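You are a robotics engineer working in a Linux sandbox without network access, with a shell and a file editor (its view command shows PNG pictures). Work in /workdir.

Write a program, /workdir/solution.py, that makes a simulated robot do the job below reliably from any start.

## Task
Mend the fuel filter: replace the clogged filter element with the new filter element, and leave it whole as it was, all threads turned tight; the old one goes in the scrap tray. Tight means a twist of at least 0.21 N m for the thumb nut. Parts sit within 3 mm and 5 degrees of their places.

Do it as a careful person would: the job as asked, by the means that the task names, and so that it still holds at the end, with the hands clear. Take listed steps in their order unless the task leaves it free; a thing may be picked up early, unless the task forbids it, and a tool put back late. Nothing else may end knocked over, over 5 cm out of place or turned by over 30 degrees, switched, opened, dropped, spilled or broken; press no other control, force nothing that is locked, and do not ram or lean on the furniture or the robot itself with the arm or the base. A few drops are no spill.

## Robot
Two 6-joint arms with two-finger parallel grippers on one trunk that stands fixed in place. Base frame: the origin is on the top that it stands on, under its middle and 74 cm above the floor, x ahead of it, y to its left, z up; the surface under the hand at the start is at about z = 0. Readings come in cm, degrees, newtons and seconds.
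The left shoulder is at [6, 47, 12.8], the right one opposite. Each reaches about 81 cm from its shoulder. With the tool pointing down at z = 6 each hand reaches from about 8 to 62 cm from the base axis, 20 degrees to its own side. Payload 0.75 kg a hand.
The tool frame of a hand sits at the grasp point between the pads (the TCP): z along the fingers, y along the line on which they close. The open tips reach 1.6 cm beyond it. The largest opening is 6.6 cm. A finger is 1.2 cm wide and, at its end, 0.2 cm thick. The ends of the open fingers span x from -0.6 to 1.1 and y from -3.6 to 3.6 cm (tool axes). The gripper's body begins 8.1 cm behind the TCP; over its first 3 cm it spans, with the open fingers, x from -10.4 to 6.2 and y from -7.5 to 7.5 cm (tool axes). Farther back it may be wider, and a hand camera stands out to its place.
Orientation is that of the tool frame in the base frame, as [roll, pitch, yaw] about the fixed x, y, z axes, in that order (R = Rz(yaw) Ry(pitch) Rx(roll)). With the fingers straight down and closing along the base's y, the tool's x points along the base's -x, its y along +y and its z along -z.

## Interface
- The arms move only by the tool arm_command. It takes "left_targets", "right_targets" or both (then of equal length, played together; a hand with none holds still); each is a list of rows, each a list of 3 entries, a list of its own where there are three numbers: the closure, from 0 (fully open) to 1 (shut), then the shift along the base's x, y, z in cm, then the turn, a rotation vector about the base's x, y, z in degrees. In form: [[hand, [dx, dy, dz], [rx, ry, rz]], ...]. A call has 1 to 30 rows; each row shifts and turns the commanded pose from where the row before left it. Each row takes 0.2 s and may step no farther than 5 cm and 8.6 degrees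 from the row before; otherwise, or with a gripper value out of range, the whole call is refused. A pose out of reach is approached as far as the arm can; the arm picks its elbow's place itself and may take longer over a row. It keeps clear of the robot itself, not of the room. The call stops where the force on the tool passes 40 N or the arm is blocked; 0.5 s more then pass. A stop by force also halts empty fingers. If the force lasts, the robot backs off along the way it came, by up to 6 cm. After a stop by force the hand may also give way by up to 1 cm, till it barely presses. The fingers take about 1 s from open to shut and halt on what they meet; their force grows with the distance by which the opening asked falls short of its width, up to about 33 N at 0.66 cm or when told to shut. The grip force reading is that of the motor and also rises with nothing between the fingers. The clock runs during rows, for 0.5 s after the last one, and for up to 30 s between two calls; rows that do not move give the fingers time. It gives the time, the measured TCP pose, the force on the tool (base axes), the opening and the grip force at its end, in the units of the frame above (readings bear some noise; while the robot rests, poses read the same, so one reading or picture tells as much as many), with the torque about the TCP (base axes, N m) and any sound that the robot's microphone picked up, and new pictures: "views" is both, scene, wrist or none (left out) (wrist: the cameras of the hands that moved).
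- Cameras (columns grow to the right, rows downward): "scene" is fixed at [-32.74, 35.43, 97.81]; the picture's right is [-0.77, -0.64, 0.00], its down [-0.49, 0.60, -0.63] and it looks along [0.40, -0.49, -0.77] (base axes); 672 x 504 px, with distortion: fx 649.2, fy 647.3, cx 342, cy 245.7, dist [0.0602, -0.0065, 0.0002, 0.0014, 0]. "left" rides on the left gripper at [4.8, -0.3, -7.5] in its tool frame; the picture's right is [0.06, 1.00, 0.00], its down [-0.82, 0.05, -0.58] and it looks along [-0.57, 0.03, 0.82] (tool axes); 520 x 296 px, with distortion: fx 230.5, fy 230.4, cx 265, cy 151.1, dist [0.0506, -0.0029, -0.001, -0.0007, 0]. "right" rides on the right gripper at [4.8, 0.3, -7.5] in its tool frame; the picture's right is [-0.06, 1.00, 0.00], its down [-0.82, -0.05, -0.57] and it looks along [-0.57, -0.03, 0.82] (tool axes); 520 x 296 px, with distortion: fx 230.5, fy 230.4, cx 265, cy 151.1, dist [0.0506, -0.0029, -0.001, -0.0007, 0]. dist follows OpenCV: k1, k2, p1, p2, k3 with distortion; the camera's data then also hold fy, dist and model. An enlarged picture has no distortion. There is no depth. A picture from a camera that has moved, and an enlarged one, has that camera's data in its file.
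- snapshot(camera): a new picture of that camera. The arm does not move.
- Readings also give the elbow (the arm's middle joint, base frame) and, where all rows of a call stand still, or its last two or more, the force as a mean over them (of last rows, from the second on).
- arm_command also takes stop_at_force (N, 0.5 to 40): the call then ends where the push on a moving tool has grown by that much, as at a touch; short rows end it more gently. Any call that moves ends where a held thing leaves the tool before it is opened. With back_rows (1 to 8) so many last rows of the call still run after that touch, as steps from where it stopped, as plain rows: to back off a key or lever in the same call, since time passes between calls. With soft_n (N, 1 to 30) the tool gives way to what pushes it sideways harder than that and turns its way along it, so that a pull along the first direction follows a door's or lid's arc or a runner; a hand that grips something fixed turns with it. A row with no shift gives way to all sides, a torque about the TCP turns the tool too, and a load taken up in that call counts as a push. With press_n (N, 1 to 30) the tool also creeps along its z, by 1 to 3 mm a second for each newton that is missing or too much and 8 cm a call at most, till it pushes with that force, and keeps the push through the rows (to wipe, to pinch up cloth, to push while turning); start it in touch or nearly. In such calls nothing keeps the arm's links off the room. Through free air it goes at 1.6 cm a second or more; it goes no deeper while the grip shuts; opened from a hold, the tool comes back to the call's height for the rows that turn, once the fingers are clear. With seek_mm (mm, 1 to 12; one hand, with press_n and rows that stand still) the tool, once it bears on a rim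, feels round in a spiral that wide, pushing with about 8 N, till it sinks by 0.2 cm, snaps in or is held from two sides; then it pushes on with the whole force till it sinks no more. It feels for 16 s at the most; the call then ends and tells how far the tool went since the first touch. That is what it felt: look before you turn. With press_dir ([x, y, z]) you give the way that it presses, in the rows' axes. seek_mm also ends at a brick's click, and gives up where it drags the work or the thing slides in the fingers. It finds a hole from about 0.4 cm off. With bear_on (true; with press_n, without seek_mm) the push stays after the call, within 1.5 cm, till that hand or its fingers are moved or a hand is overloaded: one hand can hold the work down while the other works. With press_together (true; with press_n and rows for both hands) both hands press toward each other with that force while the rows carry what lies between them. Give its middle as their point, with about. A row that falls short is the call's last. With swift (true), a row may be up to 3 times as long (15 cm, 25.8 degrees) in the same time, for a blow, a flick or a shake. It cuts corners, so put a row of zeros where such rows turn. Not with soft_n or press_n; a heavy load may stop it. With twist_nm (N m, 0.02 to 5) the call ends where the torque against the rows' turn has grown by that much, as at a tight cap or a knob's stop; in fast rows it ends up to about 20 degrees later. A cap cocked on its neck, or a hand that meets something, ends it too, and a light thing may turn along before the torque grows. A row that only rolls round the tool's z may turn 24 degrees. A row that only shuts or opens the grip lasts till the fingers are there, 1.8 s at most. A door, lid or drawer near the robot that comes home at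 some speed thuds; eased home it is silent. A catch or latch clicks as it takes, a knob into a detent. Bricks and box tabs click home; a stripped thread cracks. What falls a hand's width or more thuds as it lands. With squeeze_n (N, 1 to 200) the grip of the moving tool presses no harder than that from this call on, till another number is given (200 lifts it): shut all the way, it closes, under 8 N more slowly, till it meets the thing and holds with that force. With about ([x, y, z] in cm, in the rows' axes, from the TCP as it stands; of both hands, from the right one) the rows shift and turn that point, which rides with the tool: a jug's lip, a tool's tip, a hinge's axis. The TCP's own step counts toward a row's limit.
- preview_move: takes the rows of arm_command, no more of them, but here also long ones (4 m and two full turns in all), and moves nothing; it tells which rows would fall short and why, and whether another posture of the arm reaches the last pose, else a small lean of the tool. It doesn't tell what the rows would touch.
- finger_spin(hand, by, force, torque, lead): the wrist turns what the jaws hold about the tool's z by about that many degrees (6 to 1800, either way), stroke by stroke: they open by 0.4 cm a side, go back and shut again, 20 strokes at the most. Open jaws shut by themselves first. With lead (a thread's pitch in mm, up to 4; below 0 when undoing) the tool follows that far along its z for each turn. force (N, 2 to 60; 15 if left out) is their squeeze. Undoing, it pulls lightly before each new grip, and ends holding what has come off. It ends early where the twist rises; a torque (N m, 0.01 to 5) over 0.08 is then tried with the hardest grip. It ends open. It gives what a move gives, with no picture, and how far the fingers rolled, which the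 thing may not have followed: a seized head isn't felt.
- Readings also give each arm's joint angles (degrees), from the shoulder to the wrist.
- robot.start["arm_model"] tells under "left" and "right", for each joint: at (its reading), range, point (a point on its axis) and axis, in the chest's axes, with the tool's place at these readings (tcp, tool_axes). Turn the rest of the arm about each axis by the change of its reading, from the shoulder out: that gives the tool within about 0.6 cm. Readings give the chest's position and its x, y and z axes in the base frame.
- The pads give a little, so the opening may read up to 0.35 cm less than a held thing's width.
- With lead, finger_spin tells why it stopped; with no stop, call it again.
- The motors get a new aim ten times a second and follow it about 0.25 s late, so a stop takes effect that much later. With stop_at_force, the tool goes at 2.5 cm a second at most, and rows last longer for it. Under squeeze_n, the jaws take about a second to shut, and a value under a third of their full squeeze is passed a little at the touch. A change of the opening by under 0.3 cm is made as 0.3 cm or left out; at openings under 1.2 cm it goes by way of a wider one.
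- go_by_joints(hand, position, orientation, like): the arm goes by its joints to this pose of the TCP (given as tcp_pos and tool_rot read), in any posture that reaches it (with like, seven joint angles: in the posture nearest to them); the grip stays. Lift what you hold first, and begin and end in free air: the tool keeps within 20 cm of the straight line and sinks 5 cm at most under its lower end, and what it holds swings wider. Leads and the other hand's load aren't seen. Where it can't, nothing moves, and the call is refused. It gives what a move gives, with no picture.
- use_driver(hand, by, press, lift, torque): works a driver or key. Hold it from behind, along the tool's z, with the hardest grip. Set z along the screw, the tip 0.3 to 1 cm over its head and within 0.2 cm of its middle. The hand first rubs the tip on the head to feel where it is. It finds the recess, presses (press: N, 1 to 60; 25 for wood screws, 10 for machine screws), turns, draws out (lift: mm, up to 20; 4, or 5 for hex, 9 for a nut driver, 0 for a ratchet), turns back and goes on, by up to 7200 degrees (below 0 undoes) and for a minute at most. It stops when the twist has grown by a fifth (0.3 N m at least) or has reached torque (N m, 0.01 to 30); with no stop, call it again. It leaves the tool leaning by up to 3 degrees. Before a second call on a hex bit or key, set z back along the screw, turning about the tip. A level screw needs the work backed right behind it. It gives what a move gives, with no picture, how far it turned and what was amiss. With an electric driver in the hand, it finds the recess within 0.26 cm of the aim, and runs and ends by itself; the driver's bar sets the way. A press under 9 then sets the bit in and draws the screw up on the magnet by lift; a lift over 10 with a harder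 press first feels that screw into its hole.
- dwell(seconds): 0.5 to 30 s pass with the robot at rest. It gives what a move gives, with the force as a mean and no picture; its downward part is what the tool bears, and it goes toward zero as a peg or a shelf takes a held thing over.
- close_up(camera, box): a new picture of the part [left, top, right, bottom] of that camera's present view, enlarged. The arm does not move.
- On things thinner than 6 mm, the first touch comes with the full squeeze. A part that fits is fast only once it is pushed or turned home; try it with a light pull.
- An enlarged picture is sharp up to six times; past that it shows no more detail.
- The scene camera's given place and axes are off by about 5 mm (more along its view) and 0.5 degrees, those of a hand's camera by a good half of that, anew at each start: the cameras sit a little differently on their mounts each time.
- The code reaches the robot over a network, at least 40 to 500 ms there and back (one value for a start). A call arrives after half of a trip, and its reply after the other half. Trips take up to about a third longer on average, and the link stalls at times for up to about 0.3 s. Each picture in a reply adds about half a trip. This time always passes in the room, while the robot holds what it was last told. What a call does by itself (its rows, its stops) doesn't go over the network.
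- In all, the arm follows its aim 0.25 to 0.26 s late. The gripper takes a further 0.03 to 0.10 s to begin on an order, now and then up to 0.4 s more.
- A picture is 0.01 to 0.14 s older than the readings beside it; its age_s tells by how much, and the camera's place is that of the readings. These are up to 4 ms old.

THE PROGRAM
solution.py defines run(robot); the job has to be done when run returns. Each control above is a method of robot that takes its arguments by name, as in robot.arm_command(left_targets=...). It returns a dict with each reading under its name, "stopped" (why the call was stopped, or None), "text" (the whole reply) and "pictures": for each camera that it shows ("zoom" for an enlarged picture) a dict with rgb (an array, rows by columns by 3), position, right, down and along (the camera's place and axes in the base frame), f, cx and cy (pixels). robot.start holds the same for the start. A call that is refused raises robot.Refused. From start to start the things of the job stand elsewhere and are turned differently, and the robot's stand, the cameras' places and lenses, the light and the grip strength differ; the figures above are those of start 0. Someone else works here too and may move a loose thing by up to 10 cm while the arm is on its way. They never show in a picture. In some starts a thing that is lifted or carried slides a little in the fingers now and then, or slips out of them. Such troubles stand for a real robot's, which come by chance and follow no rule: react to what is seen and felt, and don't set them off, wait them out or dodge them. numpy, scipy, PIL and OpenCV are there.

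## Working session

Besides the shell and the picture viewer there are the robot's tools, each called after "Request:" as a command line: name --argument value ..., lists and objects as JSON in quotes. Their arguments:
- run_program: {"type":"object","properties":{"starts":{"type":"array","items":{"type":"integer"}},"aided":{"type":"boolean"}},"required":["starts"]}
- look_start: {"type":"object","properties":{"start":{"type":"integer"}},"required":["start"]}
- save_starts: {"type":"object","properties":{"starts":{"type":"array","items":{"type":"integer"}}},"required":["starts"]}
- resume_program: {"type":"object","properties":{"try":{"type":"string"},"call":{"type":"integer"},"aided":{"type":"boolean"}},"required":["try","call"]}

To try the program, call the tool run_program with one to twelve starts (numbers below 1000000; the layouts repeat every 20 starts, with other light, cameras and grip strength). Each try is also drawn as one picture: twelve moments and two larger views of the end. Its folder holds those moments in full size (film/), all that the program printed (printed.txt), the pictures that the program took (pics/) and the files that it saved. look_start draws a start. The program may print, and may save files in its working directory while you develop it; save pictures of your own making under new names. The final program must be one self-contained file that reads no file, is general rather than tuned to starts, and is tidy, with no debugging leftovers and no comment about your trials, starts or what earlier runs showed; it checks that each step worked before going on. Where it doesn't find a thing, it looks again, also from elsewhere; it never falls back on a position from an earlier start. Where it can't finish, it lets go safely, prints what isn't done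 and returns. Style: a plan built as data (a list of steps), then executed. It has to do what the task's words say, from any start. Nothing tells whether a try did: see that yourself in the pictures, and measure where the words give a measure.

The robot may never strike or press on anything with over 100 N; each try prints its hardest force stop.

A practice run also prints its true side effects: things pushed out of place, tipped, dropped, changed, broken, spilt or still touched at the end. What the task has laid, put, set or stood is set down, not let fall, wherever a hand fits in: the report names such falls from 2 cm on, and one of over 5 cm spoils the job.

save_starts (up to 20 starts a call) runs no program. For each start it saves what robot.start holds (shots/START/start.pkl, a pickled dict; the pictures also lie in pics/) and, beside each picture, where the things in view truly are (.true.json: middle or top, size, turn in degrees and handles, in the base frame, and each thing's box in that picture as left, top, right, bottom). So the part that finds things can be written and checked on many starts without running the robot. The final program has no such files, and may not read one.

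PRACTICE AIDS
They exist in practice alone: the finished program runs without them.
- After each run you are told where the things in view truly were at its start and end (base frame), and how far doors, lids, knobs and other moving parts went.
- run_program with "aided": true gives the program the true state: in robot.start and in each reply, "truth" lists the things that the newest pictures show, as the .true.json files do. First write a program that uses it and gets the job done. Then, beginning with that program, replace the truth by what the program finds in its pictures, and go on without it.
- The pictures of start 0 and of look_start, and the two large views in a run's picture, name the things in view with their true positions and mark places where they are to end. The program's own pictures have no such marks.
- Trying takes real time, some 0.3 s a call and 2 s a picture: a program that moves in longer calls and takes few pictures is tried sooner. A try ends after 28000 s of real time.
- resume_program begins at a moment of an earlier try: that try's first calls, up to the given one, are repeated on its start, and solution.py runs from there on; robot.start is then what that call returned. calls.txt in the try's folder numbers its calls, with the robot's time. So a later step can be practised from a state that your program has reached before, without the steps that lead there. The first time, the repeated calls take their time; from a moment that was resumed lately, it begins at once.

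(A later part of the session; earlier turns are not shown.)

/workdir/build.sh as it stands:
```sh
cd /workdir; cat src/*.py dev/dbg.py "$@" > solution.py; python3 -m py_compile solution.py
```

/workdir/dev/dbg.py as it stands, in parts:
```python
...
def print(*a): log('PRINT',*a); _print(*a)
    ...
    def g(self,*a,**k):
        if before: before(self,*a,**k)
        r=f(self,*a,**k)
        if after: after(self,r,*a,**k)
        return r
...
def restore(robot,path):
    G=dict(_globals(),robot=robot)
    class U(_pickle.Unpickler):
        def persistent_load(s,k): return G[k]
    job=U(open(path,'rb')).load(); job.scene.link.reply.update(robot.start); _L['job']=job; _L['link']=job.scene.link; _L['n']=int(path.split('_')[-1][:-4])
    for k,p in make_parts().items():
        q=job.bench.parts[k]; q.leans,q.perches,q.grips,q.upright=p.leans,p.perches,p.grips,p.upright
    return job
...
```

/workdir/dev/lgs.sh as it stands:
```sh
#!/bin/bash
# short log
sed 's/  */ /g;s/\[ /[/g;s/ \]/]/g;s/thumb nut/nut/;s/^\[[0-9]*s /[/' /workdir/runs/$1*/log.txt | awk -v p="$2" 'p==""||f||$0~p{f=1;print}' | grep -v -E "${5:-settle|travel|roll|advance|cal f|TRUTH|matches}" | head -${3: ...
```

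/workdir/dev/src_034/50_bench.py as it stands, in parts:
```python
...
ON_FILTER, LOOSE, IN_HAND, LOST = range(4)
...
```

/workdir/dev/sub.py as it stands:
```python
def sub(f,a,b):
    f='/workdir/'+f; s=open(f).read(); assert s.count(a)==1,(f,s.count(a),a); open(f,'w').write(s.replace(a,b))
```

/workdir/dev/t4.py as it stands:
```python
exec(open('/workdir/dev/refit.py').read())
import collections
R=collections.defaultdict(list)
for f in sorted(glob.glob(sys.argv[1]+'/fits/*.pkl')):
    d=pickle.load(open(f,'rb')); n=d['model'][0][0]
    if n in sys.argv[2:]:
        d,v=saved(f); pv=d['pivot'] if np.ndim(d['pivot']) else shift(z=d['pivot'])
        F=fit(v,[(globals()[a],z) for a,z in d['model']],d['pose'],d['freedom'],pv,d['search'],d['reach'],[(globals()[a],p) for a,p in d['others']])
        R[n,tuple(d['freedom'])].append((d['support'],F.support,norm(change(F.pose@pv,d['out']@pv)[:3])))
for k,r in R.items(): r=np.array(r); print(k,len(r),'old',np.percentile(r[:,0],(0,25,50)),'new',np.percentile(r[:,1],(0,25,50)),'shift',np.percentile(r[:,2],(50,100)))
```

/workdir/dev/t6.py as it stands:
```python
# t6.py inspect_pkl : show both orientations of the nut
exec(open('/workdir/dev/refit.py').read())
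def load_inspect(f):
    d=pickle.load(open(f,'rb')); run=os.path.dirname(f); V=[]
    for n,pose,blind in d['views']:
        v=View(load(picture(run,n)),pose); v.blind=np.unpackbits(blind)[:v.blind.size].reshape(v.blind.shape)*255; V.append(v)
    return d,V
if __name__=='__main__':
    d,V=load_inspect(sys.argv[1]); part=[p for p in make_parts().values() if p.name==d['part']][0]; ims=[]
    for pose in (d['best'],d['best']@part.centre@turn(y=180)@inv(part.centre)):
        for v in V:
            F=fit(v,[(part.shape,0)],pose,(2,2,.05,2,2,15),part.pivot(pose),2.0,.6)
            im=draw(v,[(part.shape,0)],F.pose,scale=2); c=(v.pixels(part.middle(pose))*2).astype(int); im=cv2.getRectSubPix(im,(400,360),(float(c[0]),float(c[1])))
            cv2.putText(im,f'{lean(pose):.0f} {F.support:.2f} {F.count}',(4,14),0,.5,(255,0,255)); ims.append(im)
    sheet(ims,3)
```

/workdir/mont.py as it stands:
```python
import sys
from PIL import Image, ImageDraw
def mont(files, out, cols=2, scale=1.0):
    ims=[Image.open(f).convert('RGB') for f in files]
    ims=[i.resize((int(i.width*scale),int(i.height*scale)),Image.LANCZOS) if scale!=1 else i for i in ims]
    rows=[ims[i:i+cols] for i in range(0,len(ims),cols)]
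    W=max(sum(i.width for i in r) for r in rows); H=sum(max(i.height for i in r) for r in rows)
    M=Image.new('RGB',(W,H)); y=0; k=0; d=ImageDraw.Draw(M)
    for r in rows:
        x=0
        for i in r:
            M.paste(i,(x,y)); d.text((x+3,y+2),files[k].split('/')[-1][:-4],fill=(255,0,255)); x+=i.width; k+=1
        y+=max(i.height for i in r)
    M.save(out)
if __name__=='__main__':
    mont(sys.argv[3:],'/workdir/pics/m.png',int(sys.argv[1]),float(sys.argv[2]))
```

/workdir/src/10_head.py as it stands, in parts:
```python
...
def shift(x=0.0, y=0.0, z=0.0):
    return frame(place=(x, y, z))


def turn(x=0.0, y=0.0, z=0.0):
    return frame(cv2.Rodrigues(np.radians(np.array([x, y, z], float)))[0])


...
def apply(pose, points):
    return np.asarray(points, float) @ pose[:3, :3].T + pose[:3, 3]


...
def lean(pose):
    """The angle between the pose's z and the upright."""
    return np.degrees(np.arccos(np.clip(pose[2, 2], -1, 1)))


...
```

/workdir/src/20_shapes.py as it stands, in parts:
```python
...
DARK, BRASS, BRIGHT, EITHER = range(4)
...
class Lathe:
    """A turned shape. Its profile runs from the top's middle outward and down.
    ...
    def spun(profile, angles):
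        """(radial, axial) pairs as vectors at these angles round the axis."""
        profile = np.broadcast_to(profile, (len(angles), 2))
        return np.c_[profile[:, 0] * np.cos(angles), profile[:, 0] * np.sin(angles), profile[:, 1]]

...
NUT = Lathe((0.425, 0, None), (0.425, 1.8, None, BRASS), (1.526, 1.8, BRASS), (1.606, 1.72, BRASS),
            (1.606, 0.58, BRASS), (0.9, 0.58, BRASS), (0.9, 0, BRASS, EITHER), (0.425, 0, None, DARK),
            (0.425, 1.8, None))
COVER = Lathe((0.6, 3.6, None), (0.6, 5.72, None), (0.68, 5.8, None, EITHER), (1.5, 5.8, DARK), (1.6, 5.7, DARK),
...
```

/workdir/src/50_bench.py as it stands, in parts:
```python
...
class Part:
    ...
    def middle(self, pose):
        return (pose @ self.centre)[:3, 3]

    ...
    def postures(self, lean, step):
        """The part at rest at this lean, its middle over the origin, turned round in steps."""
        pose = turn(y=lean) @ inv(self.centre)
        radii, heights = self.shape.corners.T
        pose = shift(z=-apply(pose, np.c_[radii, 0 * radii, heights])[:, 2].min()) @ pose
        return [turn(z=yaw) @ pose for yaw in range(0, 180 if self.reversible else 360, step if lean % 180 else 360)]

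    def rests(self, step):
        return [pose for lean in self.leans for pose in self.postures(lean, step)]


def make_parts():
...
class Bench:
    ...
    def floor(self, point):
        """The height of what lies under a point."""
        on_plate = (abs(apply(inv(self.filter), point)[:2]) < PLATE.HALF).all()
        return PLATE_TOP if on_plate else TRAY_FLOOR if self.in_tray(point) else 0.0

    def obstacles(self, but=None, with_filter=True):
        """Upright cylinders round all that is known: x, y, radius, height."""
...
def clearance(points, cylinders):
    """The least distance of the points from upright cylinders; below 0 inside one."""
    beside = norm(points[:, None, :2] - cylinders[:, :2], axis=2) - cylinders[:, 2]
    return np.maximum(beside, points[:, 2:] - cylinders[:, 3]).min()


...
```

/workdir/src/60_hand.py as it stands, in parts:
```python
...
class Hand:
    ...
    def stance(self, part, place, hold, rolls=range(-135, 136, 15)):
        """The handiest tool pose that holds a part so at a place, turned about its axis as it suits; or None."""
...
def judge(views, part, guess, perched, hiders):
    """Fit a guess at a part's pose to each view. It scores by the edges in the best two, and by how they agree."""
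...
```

```bash
cd /workdir && python3 - <<'E'
exec(open('dev/sub.py').read())
sub('src/20_shapes.py','''            (1.606, 0.58, BRASS), (0.9, 0.58, BRASS), (0.9, 0, BRASS, EITHER), (0.425, 0, None, DARK),
            (0.425, 1.8, None))''','''            (1.606, 0.66, BRASS), (1.526, 0.58, BRASS), (1.0, 0.58, BRASS), (1.0, 0, BRASS, EITHER),
            (0.425, 0, None, DARK), (0.425, 1.8, None))''')
E
cat > dev/t7.py <<'E'
# re-judge saved inspections: best score for each distinct posture
exec(open('/workdir/dev/t6.py').read().split("if __name__")[0])
for f in sorted(glob.glob(sys.argv[1]+'/inspect_*.pkl')):
    d,V=load_inspect(f); part=[p for p in make_parts().values() if p.name==d['part']][0]
    if d['perched'] or (len(sys.argv)>2 and sys.argv[2] not in part.name): continue
    m=part.middle(d['best']); J=sorted((judge(V,part,shift(m[0],m[1],0)@p,False,[]) for p in part.rests(20)),key=lambda j:-j.score); shown=[]
    for j in J:
        if len(shown)<3 and all(lean(inv(j.pose)@o.pose)>30 for o in shown): shown.append(j)
    print(f[5:],part.name,'true',(d['truth'] or {}).get('tilt'),[(round(lean(j.pose)),round(float(j.score),2)) for j in shown])
E
python3 dev/t7.py 'runs/03[45]*' nut; python3 dev/t4.py "runs/035_start21[0-3]" NUT
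```

```text
034_start104/inspect_274.pkl thumb nut true 0 [(90, 0.25), (90, 0.24), (89, 0.23)]
034_start104/inspect_281.pkl thumb nut true 0 [(1, 0.89), (179, 0.38), (90, 0.36)]
034_start104/inspect_346.pkl thumb nut true 90 [(90, 0.83), (90, 0.53), (89, 0.36)]
034_start104/inspect_409.pkl thumb nut true None [(179, 0.79), (0, 0.53), (88, 0.38)]
034_start104/inspect_474.pkl thumb nut true 90 [(90, 0.91), (90, 0.39), (179, 0.3)]
034_start104/inspect_540.pkl thumb nut true 0 [(2, 0.84), (180, 0.41), (90, 0.34)]
034_start104/inspect_566.pkl thumb nut true 0 [(1, 0.82), (180, 0.4), (90, 0.34)]
034_start109/inspect_256.pkl thumb nut true 90 [(90, 0.92), (89, 0.39), (90, 0.35)]
034_start109/inspect_327.pkl thumb nut true 90 [(90, 0.88), (89, 0.59), (90, 0.28)]
034_start109/inspect_349.pkl thumb nut true 90 [(90, 0.87), (89, 0.59), (0, 0.33)]
034_start109/inspect_377.pkl thumb nut true 90 [(90, 0.86), (89, 0.58), (91, 0.3)]
034_start109/inspect_398.pkl thumb nut true 90 [(90, 0.85), (89, 0.58), (90, 0.3)]
034_start109/inspect_440.pkl thumb nut true 90 [(89, 0.85), (90, 0.62), (90, 0.35)]
035_start219/inspect_129.pkl thumb nut true 90 [(90, 0.86), (90, 0.45), (90, 0.34)]
035_start219/inspect_181.pkl thumb nut true 180 [(180, 0.8), (0, 0.41), (90, 0.4)]
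035_start219/inspect_230.pkl thumb nut true 90 [(90, 0.8), (91, 0.39), (0, 0.3)]
('NUT', (0.4, 0.1, 0.4, 1.0, 5, 1.0)) 30 old [0.42 0.76 0.84] new [0.44 0.77 0.85] shift [0.07 0.26]
('NUT', (2.5, 2.5, 0.2, 1.5, 1.5, 5)) 8 old [0.74 0.75 0.77] new [0.72 0.76 0.77] shift [0.01 0.01]
('NUT', (0.8, 0.8, 0.2, 1.5, 1.5, 5)) 8 old [0.76 0.81 0.83] new [0.75 0.75 0.81] shift [0.03 0.05]
('NUT', (0.6, 0.6, 0.2, 1.5, 1.5, 5)) 8 old [0.74 0.86 0.88] new [0.85 0.86 0.88] shift [0.04 0.18]
('NUT', (0.1, 0.1, 0.6, 2, 2, 0.1)) 4 old [0.87 0.9  0.91] new [0.9  0.91 0.92] shift [0.03 0.04]
```

```bash
cd /workdir && ./build.sh
```

```text
(no output)
```

Request:
run_program --starts '[216,222,223,224,225,226,227,228,229,231,239,236]' --aided true

```text
start 216: the program ran to its end; ended at 983 s after 635 calls; force stops 0; side effects: none; picture: runs/036_start216/film.png
truly, at the start (base frame, cm): new filter element middle [10.9, -24.4, 4.1], turned -32.0 degrees; filter cover middle [12.0, -10.0, 9.7], turned -90.0 degrees; thumb nut middle [12.0, -10.0, 13.5], turned -90.0 degrees; scrap top [15.0, 11.0, 0.4], turned -90.0 degrees; duct tape middle [44.0, -65.0, 2.4], turned -30.0 degrees; valve pack middle [14.4, 26.0, 1.1], turned 180.0 degrees
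truly, at the end (base frame, cm): filter cover middle [12.0, -10.0, 9.7], turned -87.0 degrees; thumb nut middle [12.0, -10.0, 13.5], turned 57.0 degrees; clogged filter element middle [15.0, 9.5, 4.5], turned -119.0 degrees; scrap top [15.0, 11.0, 0.4], turned -90.0 degrees; duct tape middle [44.0, -65.0, 2.4], turned -30.0 degrees; valve pack middle [14.4, 26.0, 1.1], turned 180.0 degrees
set the thumb nut aside: the thumb nut slipped out of the fingers
set the thumb nut aside: the thumb nut slipped out of the fingers
put the new element in: the new element slipped out of the fingers
Done: the filter is whole and tight with the new element, and the old one is in the scrap tray.

start 222: the program ran to its end; ended at 801 s after 484 calls; force stops 0; side effects: none; picture: runs/036_start222/film.png
truly, at the start (base frame, cm): new filter element middle [30.6, -14.7, 4.1], turned -28.0 degrees; filter cover middle [27.0, 5.0, 9.7], turned -90.0 degrees; thumb nut middle [27.0, 5.0, 13.5], turned -90.0 degrees; scrap top [30.0, 26.0, 0.4], turned -90.0 degrees; scrap tray middle [30.0, 26.0, 1.8], turned -90.0 degrees; leaflet middle [54.0, 9.1, 13.3], turned -86.0 degrees; valve pack middle [29.4, 41.0, 1.1], turned 180.0 degrees; ball bearing middle [3.4, 9.0, 0.7], turned -97.0 degrees
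truly, at the end (base frame, cm): filter cover middle [27.0, 5.1, 9.7], turned -92.0 degrees; thumb nut middle [27.0, 5.0, 13.5], turned 55.0 degrees; clogged filter element middle [29.5, 27.3, 4.5], turned -63.0 degrees; valve pack middle [29.4, 41.0, 1.1], turned 180.0 degrees; scrap tray middle [30.0, 26.0, 1.8], turned -90.0 degrees; duct tape middle [59.0, -50.0, 2.4], turned -30.0 degrees
Done: the filter is whole and tight with the new element, and the old one is in the scrap tray.

start 223: the program ran to its end; ended at 662 s after 448 calls; force stops 0; side effects: none; picture: runs/036_start223/film.png
truly, at the start (base frame, cm): new filter element middle [12.7, -10.9, 4.1], turned 139.0 degrees; filter cover middle [27.0, -15.0, 9.7], turned -90.0 degrees; thumb nut middle [27.0, -15.0, 13.5], turned -90.0 degrees; scrap top [30.0, 6.0, 0.4], turned -90.0 degrees; leaflet middle [45.0, -26.3, 13.3], turned -92.0 degrees; valve pack middle [29.4, 21.0, 1.1], turned 180.0 degrees; ball bearing middle [3.4, -11.0, 0.7], turned -97.0 degrees; scrap tray middle [30.0, 6.0, 1.8], turned -90.0 degrees
truly, at the end (base frame, cm): filter cover middle [27.1, -15.0, 9.7], turned -83.0 degrees; thumb nut middle [27.0, -15.0, 13.5], turned 59.0 degrees; clogged filter element middle [30.0, 4.7, 4.5], turned -66.0 degrees; scrap top [30.0, 6.0, 0.4], turned -90.0 degrees; leaflet middle [45.0, -26.3, 13.3], turned -92.0 degrees; valve pack middle [29.4, 21.0, 1.1], turned 180.0 degrees
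Done: the filter is whole and tight with the new element, and the old one is in the scrap tray.

start 224: the program ran to its end; ended at 823 s after 521 calls; force stops 0; side effects: none; picture: runs/036_start224/film.png
truly, at the start (base frame, cm): new filter element middle [19.2, -10.4, 4.1], turned -13.0 degrees; filter cover middle [27.0, 5.0, 9.7], turned -90.0 degrees; thumb nut middle [27.0, 5.0, 13.5], turned -90.0 degrees; scrap top [30.0, 26.0, 0.4], turned -90.0 degrees; scrap tray middle [30.0, 26.0, 1.8], turned -90.0 degrees; valve pack middle [29.4, 41.0, 1.1], turned 180.0 degrees; duct tape middle [59.0, -50.0, 2.4], turned -30.0 degrees; leaflet middle [50.0, -3.0, 13.3], turned -92.0 degrees
truly, at the end (base frame, cm): filter cover middle [27.0, 5.0, 9.7], turned -98.0 degrees; thumb nut middle [27.0, 5.0, 13.5], turned -14.0 degrees; clogged filter element middle [29.7, 27.1, 4.5], turned -66.0 degrees; scrap top [30.0, 26.0, 0.4], turned -90.0 degrees; valve pack middle [29.4, 41.0, 1.1], turned 180.0 degrees; scrap tray middle [30.0, 26.0, 1.8], turned -90.0 degrees; duct tape middle [59.0, -50.0, 2.4], turned -30.0 degrees
start the thumb nut on its thread: the thumb nut is not where it was
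Done: the filter is whole and tight with the new element, and the old one is in the scrap tray.

start 225: the program ran to its end; ended at 672 s after 448 calls; force stops 0; side effects: none; picture: runs/036_start225/film.png
truly, at the start (base frame, cm): new filter element middle [7.7, -24.8, 4.1], turned -128.0 degrees; filter cover middle [17.0, -15.0, 9.7], turned -90.0 degrees; thumb nut middle [17.0, -15.0, 13.5], turned -90.0 degrees; scrap top [20.0, 6.0, 0.4], turned -90.0 degrees; leaflet middle [42.8, -26.3, 13.3], turned -101.0 degrees; duct tape middle [49.0, -70.0, 2.4], turned -30.0 degrees; valve pack middle [19.4, 21.0, 1.1], turned 180.0 degrees
truly, at the end (base frame, cm): filter cover middle [17.0, -14.9, 9.7], turned -84.0 degrees; thumb nut middle [17.0, -15.0, 13.5], turned 70.0 degrees; clogged filter element middle [20.2, 4.0, 4.5], turned -73.0 degrees; scrap top [20.0, 6.0, 0.4], turned -90.0 degrees; leaflet middle [42.8, -26.3, 13.3], turned -101.0 degrees; valve pack middle [19.4, 21.0, 1.1], turned 180.0 degrees; duct tape middle [49.0, -70.0, 2.4], turned -30.0 degrees
Done: the filter is whole and tight with the new element, and the old one is in the scrap tray.

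start 226: the program ran to its end; ended at 816 s after 478 calls; force stops 0; side effects: none; picture: runs/036_start226/film.png
truly, at the start (base frame, cm): new filter element middle [26.2, -13.5, 4.1], turned 47.0 degrees; filter cover middle [27.0, 5.0, 9.7], turned -90.0 degrees; thumb nut middle [27.0, 5.0, 13.5], turned -90.0 degrees; scrap top [30.0, 26.0, 0.4], turned -90.0 degrees; scrap tray middle [30.0, 26.0, 1.8], turned -90.0 degrees; leaflet middle [54.5, 0.1, 13.3], turned -82.0 degrees; valve pack middle [29.4, 41.0, 1.1], turned 180.0 degrees; ball bearing middle [3.4, 9.0, 0.7], turned -97.0 degrees
truly, at the end (base frame, cm): filter cover middle [26.9, 5.1, 9.7], turned -97.0 degrees; thumb nut middle [27.0, 5.0, 13.5], turned 52.0 degrees; clogged filter element middle [29.4, 27.6, 4.5], turned -59.0 degrees; scrap top [30.0, 26.0, 0.4], turned -90.0 degrees; valve pack middle [29.4, 41.0, 1.1], turned 180.0 degrees; scrap tray middle [30.0, 26.0, 1.8], turned -90.0 degrees; duct tape middle [59.0, -50.0, 2.4], turned -30.0 degrees
Done: the filter is whole and tight with the new element, and the old one is in the scrap tray.

start 227: the program ran to its end; ended at 808 s after 491 calls; force stops 0; side effects: none; picture: runs/036_start227/film.png
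truly, at the start (base frame, cm): new filter element middle [14.3, -24.4, 4.1], turned -136.0 degrees; filter cover middle [12.0, -10.0, 9.7], turned -90.0 degrees; thumb nut middle [12.0, -10.0, 13.5], turned -90.0 degrees; scrap top [15.0, 11.0, 0.4], turned -90.0 degrees; leaflet middle [41.5, -21.7, 13.3], turned -77.0 degrees; valve pack middle [14.4, 26.0, 1.1], turned 180.0 degrees; duct tape middle [44.0, -65.0, 2.4], turned -30.0 degrees
truly, at the end (base frame, cm): filter cover middle [12.1, -10.0, 9.7], turned -84.0 degrees; thumb nut middle [12.0, -10.0, 13.5], turned 59.0 degrees; clogged filter element middle [15.2, 9.3, 4.5], turned -89.0 degrees; leaflet middle [41.5, -21.7, 13.3], turned -77.0 degrees; duct tape middle [44.0, -65.0, 2.4], turned -30.0 degrees; valve pack middle [14.4, 26.0, 1.1], turned 180.0 degrees
Done: the filter is whole and tight with the new element, and the old one is in the scrap tray.

start 228: the program ran to its end; ended at 449 s after 203 calls; force stops 0; side effects: none; picture: runs/036_start228/film.png
truly, at the start (base frame, cm): new filter element middle [21.5, -24.3, 4.1], turned 32.0 degrees; filter cover middle [12.0, -10.0, 9.7], turned -90.0 degrees; thumb nut middle [12.0, -10.0, 13.5], turned -90.0 degrees; scrap top [15.0, 11.0, 0.4], turned -90.0 degrees; leaflet middle [40.3, -16.1, 13.3], turned -91.0 degrees; valve pack middle [14.4, 26.0, 1.1], turned 180.0 degrees
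truly, at the end (base frame, cm): new filter element middle [21.5, -24.3, 4.1], turned 32.0 degrees; filter cover middle [-3.6, -10.4, 3.7], turned 81.0 degrees; thumb nut middle [-0.9, -18.1, 0.9], turned -52.0 degrees; clogged filter element middle [12.0, -10.0, 5.9], turned -90.0 degrees; scrap top [15.0, 11.0, 0.4], turned -90.0 degrees; duct tape middle [44.0, -65.0, 2.4], turned -30.0 degrees; valve pack middle [14.4, 26.0, 1.1], turned 180.0 degrees; leaflet middle [40.3, -16.1, 13.3], turned -91.0 degrees
set the cover aside: the cover slipped out of the fingers
set the cover aside: no hand can move the cover
set the cover aside: no hand can move the cover
set the cover aside: no hand can move the cover
set the cover aside: no hand can move the cover
set the cover aside: no hand can move the cover
Not done: set the cover aside; put the clogged element in the scrap tray; put the new element in; put the cover on; start the thumb nut on its thread; turn the thumb nut tight

start 229: the program ran to its end; ended at 890 s after 498 calls; force stops 0; side effects: none; picture: runs/036_start229/film.png
truly, at the start (base frame, cm): new filter element middle [16.3, -24.6, 4.1], turned 92.0 degrees; filter cover middle [27.0, -15.0, 9.7], turned -90.0 degrees; thumb nut middle [27.0, -15.0, 13.5], turned -90.0 degrees; scrap top [30.0, 6.0, 0.4], turned -90.0 degrees; valve pack middle [29.4, 21.0, 1.1], turned 180.0 degrees; leaflet middle [53.7, -14.4, 13.3], turned -93.0 degrees
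truly, at the end (base frame, cm): filter cover middle [27.0, -15.1, 9.7], turned -83.0 degrees; thumb nut middle [27.0, -15.0, 13.5], turned 60.0 degrees; clogged filter element middle [30.2, 4.3, 4.5], turned -82.0 degrees; valve pack middle [29.4, 21.0, 1.1], turned 180.0 degrees
Done: the filter is whole and tight with the new element, and the old one is in the scrap tray.

start 231: the program ran to its end; ended at 1511 s after 861 calls; force stops 0; side effects: none; picture: runs/036_start231/film.png
truly, at the start (base frame, cm): new filter element middle [36.9, -11.9, 4.1], turned 90.0 degrees; filter cover middle [27.0, 5.0, 9.7], turned -90.0 degrees; thumb nut middle [27.0, 5.0, 13.5], turned -90.0 degrees; scrap top [30.0, 26.0, 0.4], turned -90.0 degrees; scrap tray middle [30.0, 26.0, 1.8], turned -90.0 degrees; valve pack middle [29.4, 41.0, 1.1], turned 180.0 degrees; leaflet middle [58.4, 8.2, 13.3], turned -86.0 degrees; duct tape middle [59.0, -50.0, 2.4], turned -30.0 degrees; ball bearing middle [3.4, 9.0, 0.7], turned -97.0 degrees
truly, at the end (base frame, cm): filter cover middle [26.9, 5.0, 9.7], turned -122.0 degrees; thumb nut middle [27.0, 5.0, 13.5], turned -40.0 degrees; clogged filter element middle [29.6, 27.1, 4.5], turned -52.0 degrees; scrap top [30.0, 26.0, 0.4], turned -90.0 degrees; valve pack middle [29.4, 41.0, 1.1], turned 180.0 degrees; scrap tray middle [30.0, 26.0, 1.8], turned -90.0 degrees; duct tape middle [59.0, -50.0, 2.4], turned -30.0 degrees
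set the thumb nut aside: the thumb nut slipped out of the fingers
set the cover aside: the cover slipped out of the fingers
set the cover aside: the cover slipped out of the fingers
start the thumb nut on its thread: the thumb nut slipped out of the fingers
Done: the filter is whole and tight with the new element, and the old one is in the scrap tray.

start 239: the program ran to its end; ended at 838 s after 508 calls; force stops 0; side effects: none; picture: runs/036_start239/film.png
truly, at the start (base frame, cm): new filter element middle [11.2, 18.9, 4.1], turned -102.0 degrees; filter cover middle [13.0, 5.0, 9.7], turned 90.0 degrees; thumb nut middle [13.0, 5.0, 13.5], turned 90.0 degrees; scrap top [10.0, -16.0, 0.4], turned 90.0 degrees; ball bearing middle [36.6, 1.0, 0.7], turned 83.0 degrees
truly, at the end (base frame, cm): new filter element middle [13.0, 5.0, 5.9], turned -103.0 degrees; filter cover middle [13.0, 5.0, 9.7], turned 83.0 degrees; thumb nut middle [13.0, 5.0, 13.5], turned -125.0 degrees; clogged filter element middle [10.1, -17.5, 4.5], turned 91.0 degrees; scrap top [10.0, -16.0, 0.4], turned 90.0 degrees; valve pack middle [10.6, -31.0, 1.1], turned 0.0 degrees
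Done: the filter is whole and tight with the new element, and the old one is in the scrap tray.

start 236: the program ran to its end; ended at 914 s after 539 calls; force stops 0; side effects: none; picture: runs/036_start236/film.png
truly, at the start (base frame, cm): new filter element middle [10.9, -24.4, 4.1], turned -32.0 degrees; filter cover middle [12.0, -10.0, 9.7], turned -90.0 degrees; thumb nut middle [12.0, -10.0, 13.5], turned -90.0 degrees; scrap top [15.0, 11.0, 0.4], turned -90.0 degrees; valve pack middle [14.4, 26.0, 1.1], turned 180.0 degrees
truly, at the end (base frame, cm): filter cover middle [12.0, -10.0, 9.7], turned -82.0 degrees; thumb nut middle [12.0, -10.0, 13.5], turned 56.0 degrees; clogged filter element middle [15.1, 9.2, 4.5], turned -119.0 degrees; duct tape middle [44.0, -65.0, 2.4], turned -30.0 degrees; valve pack middle [14.4, 26.0, 1.1], turned 180.0 degrees
set the thumb nut aside: the thumb nut slipped out of the fingers
Done: the filter is whole and tight with the new element, and the old one is in the scrap tray.
```

```bash
cd /workdir && dev/lgs.sh 036_start228 'set the cover aside' 30 190 'settle|roll|advance|cal f|measure'; ls runs/036_start228/*.pkl; cd runs/036_start228; python3 /workdir/mont.py 3 0.8 $(ls pics/*.png | tail -6) $(ls film/* | tail -1)
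```

```text
[#133] ===== set the cover aside
[#133] next move cover right grip tilt 0 w 3.1 to [9. -25.5 2.9] lean 0 to 0 goal cpu 0.5
[#135] travel right [11.4 -9.93 17.8] tilt 0 j6 0 err [0.12 -0.07 -0.03 0.38 -0.08 -0.05]
[#155] closed cover 3.09 33.1
[#157] SOUND heard thud
[#158] released cover 3 [9.47 -22.5 14.66] lean 0 to -106
[#158] PRINT set the cover aside: the cover slipped out of the fingers
[#159] travel right [8.07 -32.38 22.] tilt 0 j6 -1 err [-0.02 -0.1 -0.17 0.2 -0.04 0.36]
[#160] TRUTH moved filter cover [12. -10. 9.7] -> [-3.6 -10.4 3.7] tilt 90
[#160] TRUTH moved nut [-0.9 -18.5 3.9] -> [-0.9 -18.1 0.9] tilt 0
[#160] matches [(0.5, [33.1, -31.8]), (0.5, [-5.0, 21.1]), (0.46, [-7.7, 16.8])]
[#162] travel right [27.98 -47. 32.] tilt 0 j6 0 err [0.22 -0.21 -0.17 -0.03 0.35 -0.31]
[#165] travel left [10.28 1.84 25.18] tilt 10 j6 0 err [0. -0.18 -0.06 0.29 -0.21 -0.36]
[#167] travel left [10.96 -1.58 22.57] tilt 10 j6 1 err [0.06 -0.28 -0.01 0.29 -0.25 0.25]
[#170] travel left [14.22 -6.93 19.67] tilt 10 j6 -71 err [-0.18 -0.16 0.19 -0.1 -0.12 0.17]
[#172] travel left [8.48 -7.51 19.67] tilt 10 j6 75 err [-0.11 -0.03 -0.27 0.63 0.12 -0.1]
[#174] travel left [11.49 -8.68 17.88] tilt 10 j6 2 err [-0.18 -0.33 0.21 -0.28 -0.09 -0.15]
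[#176] calibrated left [11.64 -10.06 0.] 89.71 true [-3.6, -10.4, 3.7]
[#177] travel left [2.42 17.58 21.18] tilt 0 j6 -96 err [-0.13 -0.27 0.07 -0.27 -0.23 -0.18]
[#179] travel left [-2.6 28. 21.18] tilt 0 j6 2 err [-0.13 -0.15 0.07 0.17 -0.22 -0.12]
[#181] travel left [-13.74 24.87 21.18] tilt 0 j6 99 err [-0.4 -0.26 -0.13 0.37 0.46 -0.22]
[#182] inspected cover [-6.3 19.8 3.18] False true [-3.6, -10.4, 3.7] tilt 90 yaw 81.0
[#184] travel left [4.07 15.29 21.7] tilt 0 j6 -95 err [-0.02 -0.33 -0.1 0.12 -0.48 -0.28]
[#186] travel left [-1.77 25.28 21.7] tilt 0 j6 2 err [-0.29 -0.2 0.01 0.04 -0. -0.2]
[#188] travel left [-12.62 21.25 21.7] tilt 0 j6 98 err [-0.44 -0.34 -0.14 0.33 0.4 -0.16]
[#189] inspected cover [-4.8 16.8 3.7] False true [-3.6, -10.4, 3.7] tilt 90 yaw 81.0
[#191] travel left [27.98 47. 32.] tilt 0 j6 2 err [-0.38 -0.18 0.26 0.23 -0.39 -0.15]
[#192] matches [(0.75, [-7.4, -9.9]), (0.73, [-3.3, -8.1]), (0.65, [-3.9, -12.6])]
[#194] travel right [-12.6 -13.81 21.7] tilt 0 j6 93 err [0.02 0.2 0.17 0.83 0.58 -0.26]
[#196] travel right [-2.05 -18.56 21.7] tilt 0 j6 0 err [0.16 0.06 -0.09 0. -0.05 -0.54]
runs/036_start228/inspect_199.pkl
runs/036_start228/inspect_49.pkl
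runs/036_start228/state_0.pkl
runs/036_start228/state_119.pkl
runs/036_start228/state_133.pkl
runs/036_start228/state_15.pkl
runs/036_start228/state_199.pkl
runs/036_start228/state_22.pkl
runs/036_start228/state_25.pkl
runs/036_start228/state_49.pkl
```

View /workdir/pics/m.png

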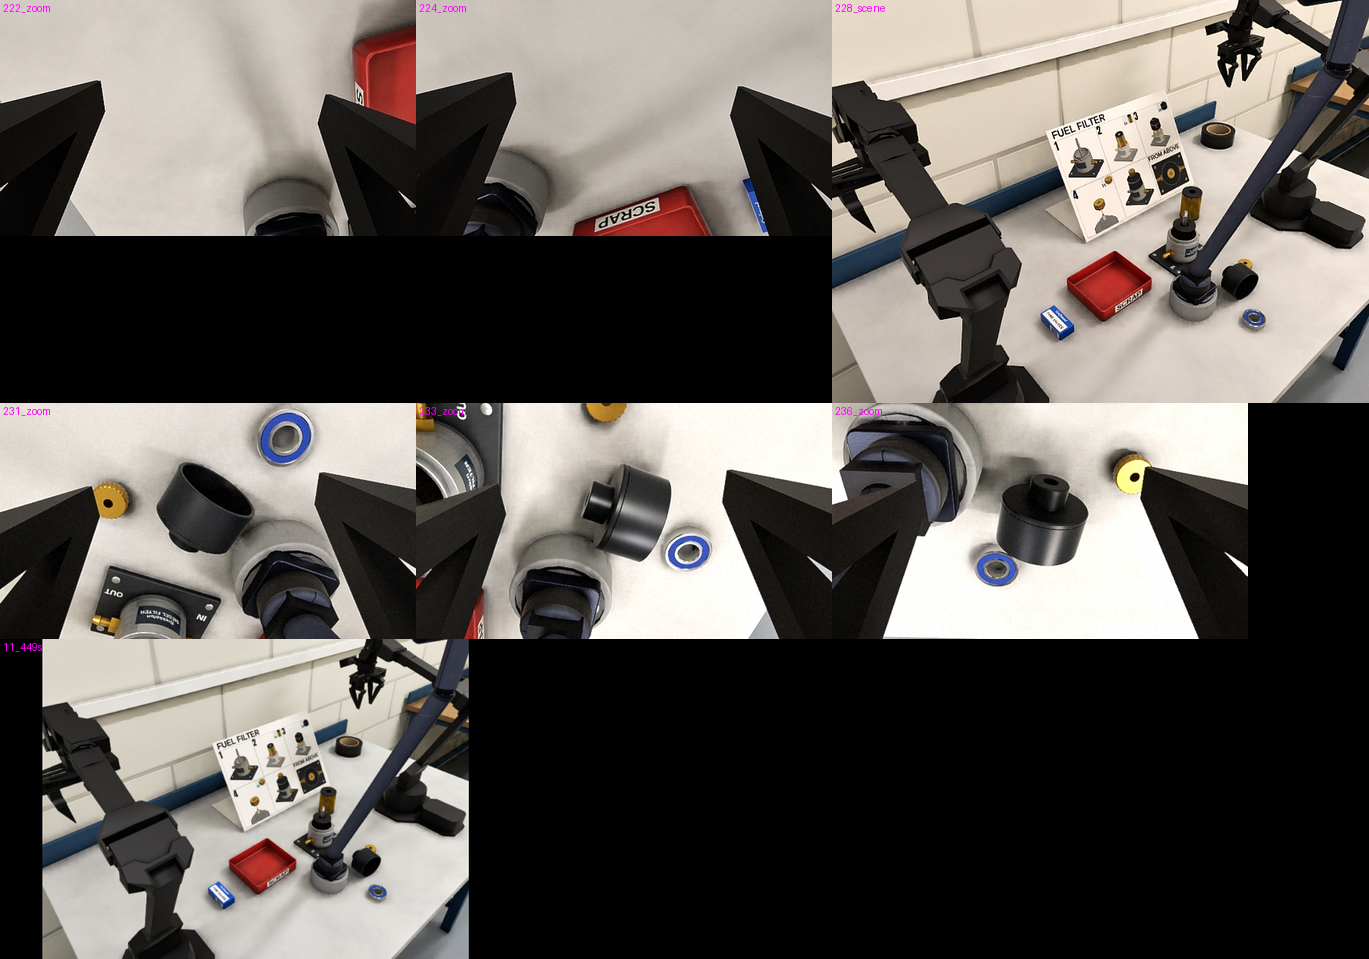

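```bash
cd /workdir && for r in runs/03[0-35-6]_* runs/02[0-9]_*; do [ -f $r/log.txt ] && awk -v r=${r#runs/} '/released/{rel=$0} /slipped out/{s=$0; w=1} w&&/TRUTH moved/{n=s; sub(/.*: the /,"",n); sub(/ slipped.*/,"",n); split(n,a," "); if(index($0,a[1])){t=$0; sub(/.*-> /,"",t); q=rel; sub(/.*released [a-z ]*[0-9] /,"",q); sub(/ lean.*/,"",q); print r,n,q,"->",t; w=0}}' $r/log.txt; done | sed 's/  */ /g;s/\[ /[/g' | head -70; for s in 216 231; do echo "--- $s"; dev/lgs.sh 036_start$s 'slipped' 300 150 'settle|travel|roll|advance|cal f|measure|closed|hold|comes|matches|judge|TRUTH|released|SOUND|seated' | head -34; done
```

```text
033_start100 new element [12.58 -23.26 7.1 ] -> [12.6 -23.2 4.1] tilt 0
033_start103 thumb nut [26.8 -20.47 16.42] -> [43.9 -48.7 1.6] tilt 90
033_start44 thumb nut [13.21 4.67 4.12] -> [13.6 4.8 0.9] tilt 0
033_start44 thumb nut [13.33 4.58 3.67] -> [13.5 5.2 0.9] tilt 0
033_start44 new element [18.56 -10.64 9.3 ] -> [18.6 -10.1 4.1] tilt 0
035_start211 new element [37.6 -11.95 9.94] -> [36.2 -13.1 4.1] tilt 0
035_start213 new element [21.31 -22.7 9.91] -> [21.5 -21.1 4.1] tilt 0
035_start213 new element [14.11 -12.43 20.43] -> [16.6 -22.2 2.7] tilt 90
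035_start219 thumb nut [20.99 4.91 18.11] -> [25. -6. 1.6] tilt 90
035_start219 thumb nut [25.24 -5.55 12.21] -> [19.7 8.1 0.9] tilt 180
035_start219 clogged element [9.66 -13.73 4.7 ] -> [9.8 -14.5 4.5] tilt 0
036_start216 thumb nut [-1.49 -17.93 10.95] -> [3.6 -21.6 0.9] tilt 0
036_start216 thumb nut [-12.05 -19.24 1.4 ] -> [-10.9 -20. 1.6] tilt 90
036_start216 new element [9.9 -23.98 11.96] -> [10.4 -26.4 4.1] tilt 0
036_start228 cover [9.47 -22.5 14.66] -> [-3.6 -10.4 3.7] tilt 90
036_start231 thumb nut [23.94 4.72 17.22] -> [-2.1 35.4 0.9] tilt 180
036_start231 cover [15.24 17.42 13.5 ] -> [4.6 13.1 2.9] tilt 180
036_start231 cover [13.87 17.57 5.42] -> [13. 18.3 2.9] tilt 0
036_start231 thumb nut [14.76 6.55 5.23] -> [15.5 5.4 1.6] tilt 90
036_start236 thumb nut [-1.69 -18.14 3.89] -> [-0.6 -18.8 0.9] tilt 0
028_start0 cover -> [43.1 -48.9 3.2] tilt 139
029_start40 thumb nut -> [12. -10. 14.3] tilt 0
029_start44 thumb nut -> [14.1 13.9 0.9] tilt 0
--- 216
[#109] PRINT set the nut aside: the thumb nut slipped out of the fingers
[#117] inspected nut [2.4 -21. 1.61] True [2.39 -20.98 0.9] lean 1 to -7 true [3.6, -21.6, 0.9] tilt 0 yaw -53.0
[#117] next move nut right grip tilt 0 w 3.1 to [-7.5 -19.5 0.9] lean 0 to 0 goal cpu 0.4
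[#146] PRINT set the nut aside: the thumb nut slipped out of the fingers
[#154] inspected nut [4.5 -25.2 1.61] True [4.7 -24.87 0.9] lean 179 to 95 true -
[#154] next move nut right grip tilt 140 w 3.1 to [-12. -19.5 1.61] lean 90 to 180 STOP cpu 5.1
[#198] inspected nut [-12.05 -19.24 1.61] True [-12.36 -19.33 1.61] lean 90 to -178 true [-10.9, -20.0, 1.6] tilt 90 yaw 91.0
[#198] next move nut right grip tilt 50 w 3.1 to [-1.5 -18. 0.9] lean 0 to 0 goal cpu 4.4
[#239] ===== set the cover aside
[#239] next move cover right grip tilt 0 w 3.1 to [0. -27. 2.9] lean 0 to 0 goal cpu 0.5
[#271] ===== put the clogged element in the scrap tray
[#273] tray [14.1 11.1 0.] 90.0 [[15.0, 11.0, 0.4], -90.0]
[#273] next move clogged element right grip tilt 20 w 5.3 to [14.1 9.6 4.5] lean 0 to 0 goal cpu 1.3
[#321] tray [13.5 11.7 0.] 90.0 [[15.0, 11.0, 0.4], -90.0]
[#331] inspected clogged element [14.4 9.9 4.1] True [14.1 9.9 4.5] lean 0 to -153 true [15.0, 9.5, 4.5] tilt 0 yaw -119.0
[#331] ===== put the new element in
[#331] next move new element right grip tilt 0 w 5.3 to [11.03 -9.44 5.9] lean 0 to 0 goal cpu 0.5
[#353] PRINT put the new element in: the new element slipped out of the fingers
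[#361] inspected new element [9.6 -25.8 4.1] True [9.44 -25.89 4.1] lean 0 to -83 true [10.4, -26.4, 4.1] tilt 0 yaw -29.0
[#361] next move new element right grip tilt 0 w 5.3 to [11.03 -9.44 5.9] lean 0 to 0 goal cpu 0.5
[#432] ===== put the cover on
[#432] next move cover right grip tilt 0 w 3.1 to [11.03 -9.44 9.7] lean 0 to 0 goal cpu 0.5
[#489] ===== start the nut on its thread
[#489] next move nut right grip tilt 0 w 3.1 to [11.03 -9.44 14.8] lean 0 to 0 goal cpu 0.5
[#529] ===== turn the nut tight
[#631] ===== take the hands away
[#635] PRINT Done: the filter is whole and tight with the new element, and the old one is in the scrap tray.
--- 231
[#124] PRINT set the nut aside: the thumb nut slipped out of the fingers
[#131] inspected nut [27.8 5.07 13.5] False true [-2.1, 35.4, 0.9] tilt 180 yaw -155.0
[#142] inspected nut [-1.5 33.3 1.61] True [-2.28 35. 0.9] lean 180 to -150 true [-2.1, 35.4, 0.9] tilt 180 yaw -155.0
[#142] next move nut left grip tilt 140 w 3.1 to [15. 18. 1.61] lean 90 to -90 STOP cpu 5.7
[#189] inspected nut [15. 17.69 1.61] True [14.5 17.44 1.61] lean 90 to -90 true [14.3, 18.1, 1.5] tilt 90 yaw 179.0
[#189] next move nut left grip tilt 50 w 3.1 to [15. 7.5 0.9] lean 0 to 0 goal cpu 6.5
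[#233] ===== set the cover aside
[#233] next move cover left grip tilt 0 w 3.1 to [15. 18. 2.9] lean 0 to 0 goal cpu 0.6
[#258] PRINT set the cover aside: the cover slipped out of the fingers
[#268] inspected cover [5.1 13.8 2.9] True [4.7 12.31 2.9] lean 179 to -152 true [4.6, 13.1, 2.9] tilt 180 yaw -107.0
[#268] next move cover right grip tilt 140 w 0.4 to [16.5 -13.5 3.7] lean 90 to 45 STOP cpu 4.4
[#323] inspected cover [16.48 -13.36 3.7] True [15.89 -12.99 3.7] lean 90 to 46 true [15.1, -13.0, 3.7] tilt 90 yaw -44.0
[#323] next move cover left grip tilt -50 w 3.1 to [15. 18. 2.9] lean 0 to 0 goal cpu 3.7
[#360] PRINT set the cover aside: the cover slipped out of the fingers
[#368] inspected cover [12.6 19.2 3.7] True [13.21 17.58 2.9] lean 0 to 178 true [13.0, 18.3, 2.9] tilt 0 yaw -128.0
[#368] next move cover left grip tilt 0 w 3.1 to [39. 10.5 2.9] lean 0 to 0 goal cpu 0.4
[#408] ===== put the clogged element in the scrap tray
[#410] tray [30. 25.2 0.] 90.0 [[30.0, 26.0, 0.4], -90.0]
[#410] next move clogged element left grip tilt 0 w 5.3 to [30. 26.7 4.5] lean 0 to 0 goal cpu 1.1
[#452] tray [30.3 25.2 0.] 90.0 [[30.0, 26.0, 0.4], -90.0]
[#453] ===== put the new element in
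[#453] next move new element right grip tilt 20 w 5.3 to [27.8 5.07 5.9] lean 0 to 0 goal cpu 0.7
[#525] ===== put the cover on
[#525] next move cover left grip tilt 0 w 3.1 to [27.8 5.07 9.7] lean 0 to 0 goal cpu 0.6
[#587] ===== start the nut on its thread
[#587] next move nut left grip tilt 0 w 3.1 to [27.8 5.07 14.8] lean 0 to 0 goal cpu 0.5
[#611] PRINT start the nut on its thread: the thumb nut slipped out of the fingers
[#619] inspected nut [16.2 4.8 1.61] True [15.81 4.84 1.61] lean 90 to -54 true [15.5, 5.4, 1.6] tilt 90 yaw -146.0
[#619] next move nut left grip tilt 100 w 3.1 to [15. 15. 1.61] lean 90 to -90 STOP cpu 5.1
[#669] inspected nut [14.97 14.8 1.61] True [14.83 14.71 1.61] lean 90 to -90 true [14.5, 15.4, 1.5] tilt 90 yaw 179.0
[#669] next move nut left grip tilt 50 w 3.1 to [15. 3. 0.9] lean 0 to 0 STOP cpu 5.6
[#712] inspected nut [15.13 2.78 0.9] True [14.72 2.61 0.9] lean 1 to -4 true [14.5, 3.1, 0.9] tilt 0 yaw 163.0
[#712] next move nut left grip tilt 0 w 3.1 to [27.8 5.07 14.8] lean 0 to 0 goal cpu 0.5
[#756] ===== turn the nut tight
```

```bash
cd /workdir && cat > dev/feas.py <<'E'
# feas.py state.pkl key lean [n] : where a first grip exists
import glob,json,pickle,os,sys,time
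os.chdir('/tmp'); exec(''.join(open(f).read() for f in sorted(glob.glob('/workdir/src/*.py'))+['/workdir/dev/dbg.py'])); os.chdir('/workdir'); print=_print
class Rb: start={}; Refused=Exception
def cases(job,key,leans,n,seed=0):
    rng=np.random.default_rng(seed); b=job.bench; p=b.parts[key]; p.state=LOST; F=b.filter[:3,3]; ob=b.obstacles(); out=[]
    while len(out)<n:
        spot=F+(-4,0,0)+rng.normal(0,14,3)*(1,1,0); l=leans[rng.integers(len(leans))]
        pose=shift(*spot[:2],b.floor(spot))@turn(z=rng.uniform(0,360))@p.postures(l,360)[0]
        pts=apply(pose,np.vstack([Lathe.spun(c,np.arange(12)*np.pi/6) for c in p.shape.corners]))
        if clearance(pts,ob)<0.05 or spot[0]<F[0]-27 or spot[0]>F[0]+15 or len({b.floor(x) for x in pts})>1: continue
        out.append((spot,l,pose))
    return out
if __name__=='__main__':
  for path in sys.argv[2:]:
    job=restore(Rb,path); b=job.bench; line=path.split('/')[1]
    for key,leans in (('nut',[0]),('nut',[90]),('nut',[180]),('cover',[0]),('cover',[90]),('cover',[139.4]),('cover',[180]),('new',[0]),('new',[90])):
        p=b.parts[key]; st=p.state,p.pose; R=[]
        for spot,l,pose in cases(job,key,leans,int(sys.argv[1])):
            p.state,p.pose=LOOSE,pose
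            R.append(min([s.effort for h in job.hands for g in p.grips for s in [h.stance(p,pose,g.hold)] if s],default=np.inf))
        p.state,p.pose=st; R=np.array(R); line+=f' | {key}{leans[0]:.0f} {np.isinf(R).mean():.2f} {((R>15)&~np.isinf(R)).mean():.2f}'
    print(line,flush=True)
E
ls runs/036_start2{22,23,27,39}/state*; (time python3 dev/feas.py 60 runs/036_start222/state_1[3-9]?.pkl runs/036_start223/state_1[4-9]?.pkl) 2>&1 | cut -c1-250
```

```text
runs/036_start222/state_0.pkl
runs/036_start222/state_128.pkl
runs/036_start222/state_148.pkl
runs/036_start222/state_16.pkl
runs/036_start222/state_179.pkl
runs/036_start222/state_224.pkl
runs/036_start222/state_23.pkl
runs/036_start222/state_293.pkl
runs/036_start222/state_33.pkl
runs/036_start222/state_348.pkl
runs/036_start222/state_389.pkl
runs/036_start222/state_481.pkl
runs/036_start222/state_54.pkl
runs/036_start223/state_0.pkl
runs/036_start223/state_103.pkl
runs/036_start223/state_120.pkl
runs/036_start223/state_15.pkl
runs/036_start223/state_152.pkl
runs/036_start223/state_199.pkl
runs/036_start223/state_22.pkl
runs/036_start223/state_24.pkl
runs/036_start223/state_262.pkl
runs/036_start223/state_312.pkl
runs/036_start223/state_32.pkl
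runs/036_start223/state_350.pkl
runs/036_start223/state_445.pkl
runs/036_start227/state_0.pkl
runs/036_start227/state_111.pkl
runs/036_start227/state_128.pkl
runs/036_start227/state_16.pkl
runs/036_start227/state_161.pkl
runs/036_start227/state_216.pkl
runs/036_start227/state_23.pkl
runs/036_start227/state_25.pkl
runs/036_start227/state_291.pkl
runs/036_start227/state_33.pkl
runs/036_start227/state_346.pkl
runs/036_start227/state_381.pkl
runs/036_start227/state_488.pkl
runs/036_start239/state_0.pkl
runs/036_start239/state_109.pkl
runs/036_start239/state_127.pkl
runs/036_start239/state_15.pkl
runs/036_start239/state_163.pkl
runs/036_start239/state_22.pkl
runs/036_start239/state_230.pkl
runs/036_start239/state_24.pkl
runs/036_start239/state_299.pkl
runs/036_start239/state_32.pkl
runs/036_start239/state_361.pkl
runs/036_start239/state_408.pkl
runs/036_start239/state_505.pkl
036_start222 | nut0 0.00 0.07 | nut90 0.05 0.12 | nut180 0.00 0.07 | cover0 0.00 0.00 | cover90 0.10 0.12 | cover139 0.03 0.00 | cover180 0.00 0.00 | new0 0.00 0.00 | new90 0.03 0.00
036_start222 | nut0 0.00 0.07 | nut90 0.10 0.13 | nut180 0.00 0.07 | cover0 0.00 0.00 | cover90 0.10 0.12 | cover139 0.03 0.00 | cover180 0.00 0.00 | new0 0.00 0.00 | new90 0.03 0.00
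036_start223 | nut0 0.00 0.10 | nut90 0.12 0.18 | nut180 0.00 0.13 | cover0 0.00 0.00 | cover90 0.10 0.12 | cover139 0.00 0.00 | cover180 0.00 0.00 | new0 0.00 0.00 | new90 0.02 0.05
036_start223 | nut0 0.00 0.08 | nut90 0.12 0.20 | nut180 0.00 0.12 | cover0 0.00 0.00 | cover90 0.15 0.05 | cover139 0.00 0.02 | cover180 0.00 0.00 | new0 0.00 0.00 | new90 0.02 0.05

real	6m38.466s
user	6m35.482s
sys	0m0.099s
```

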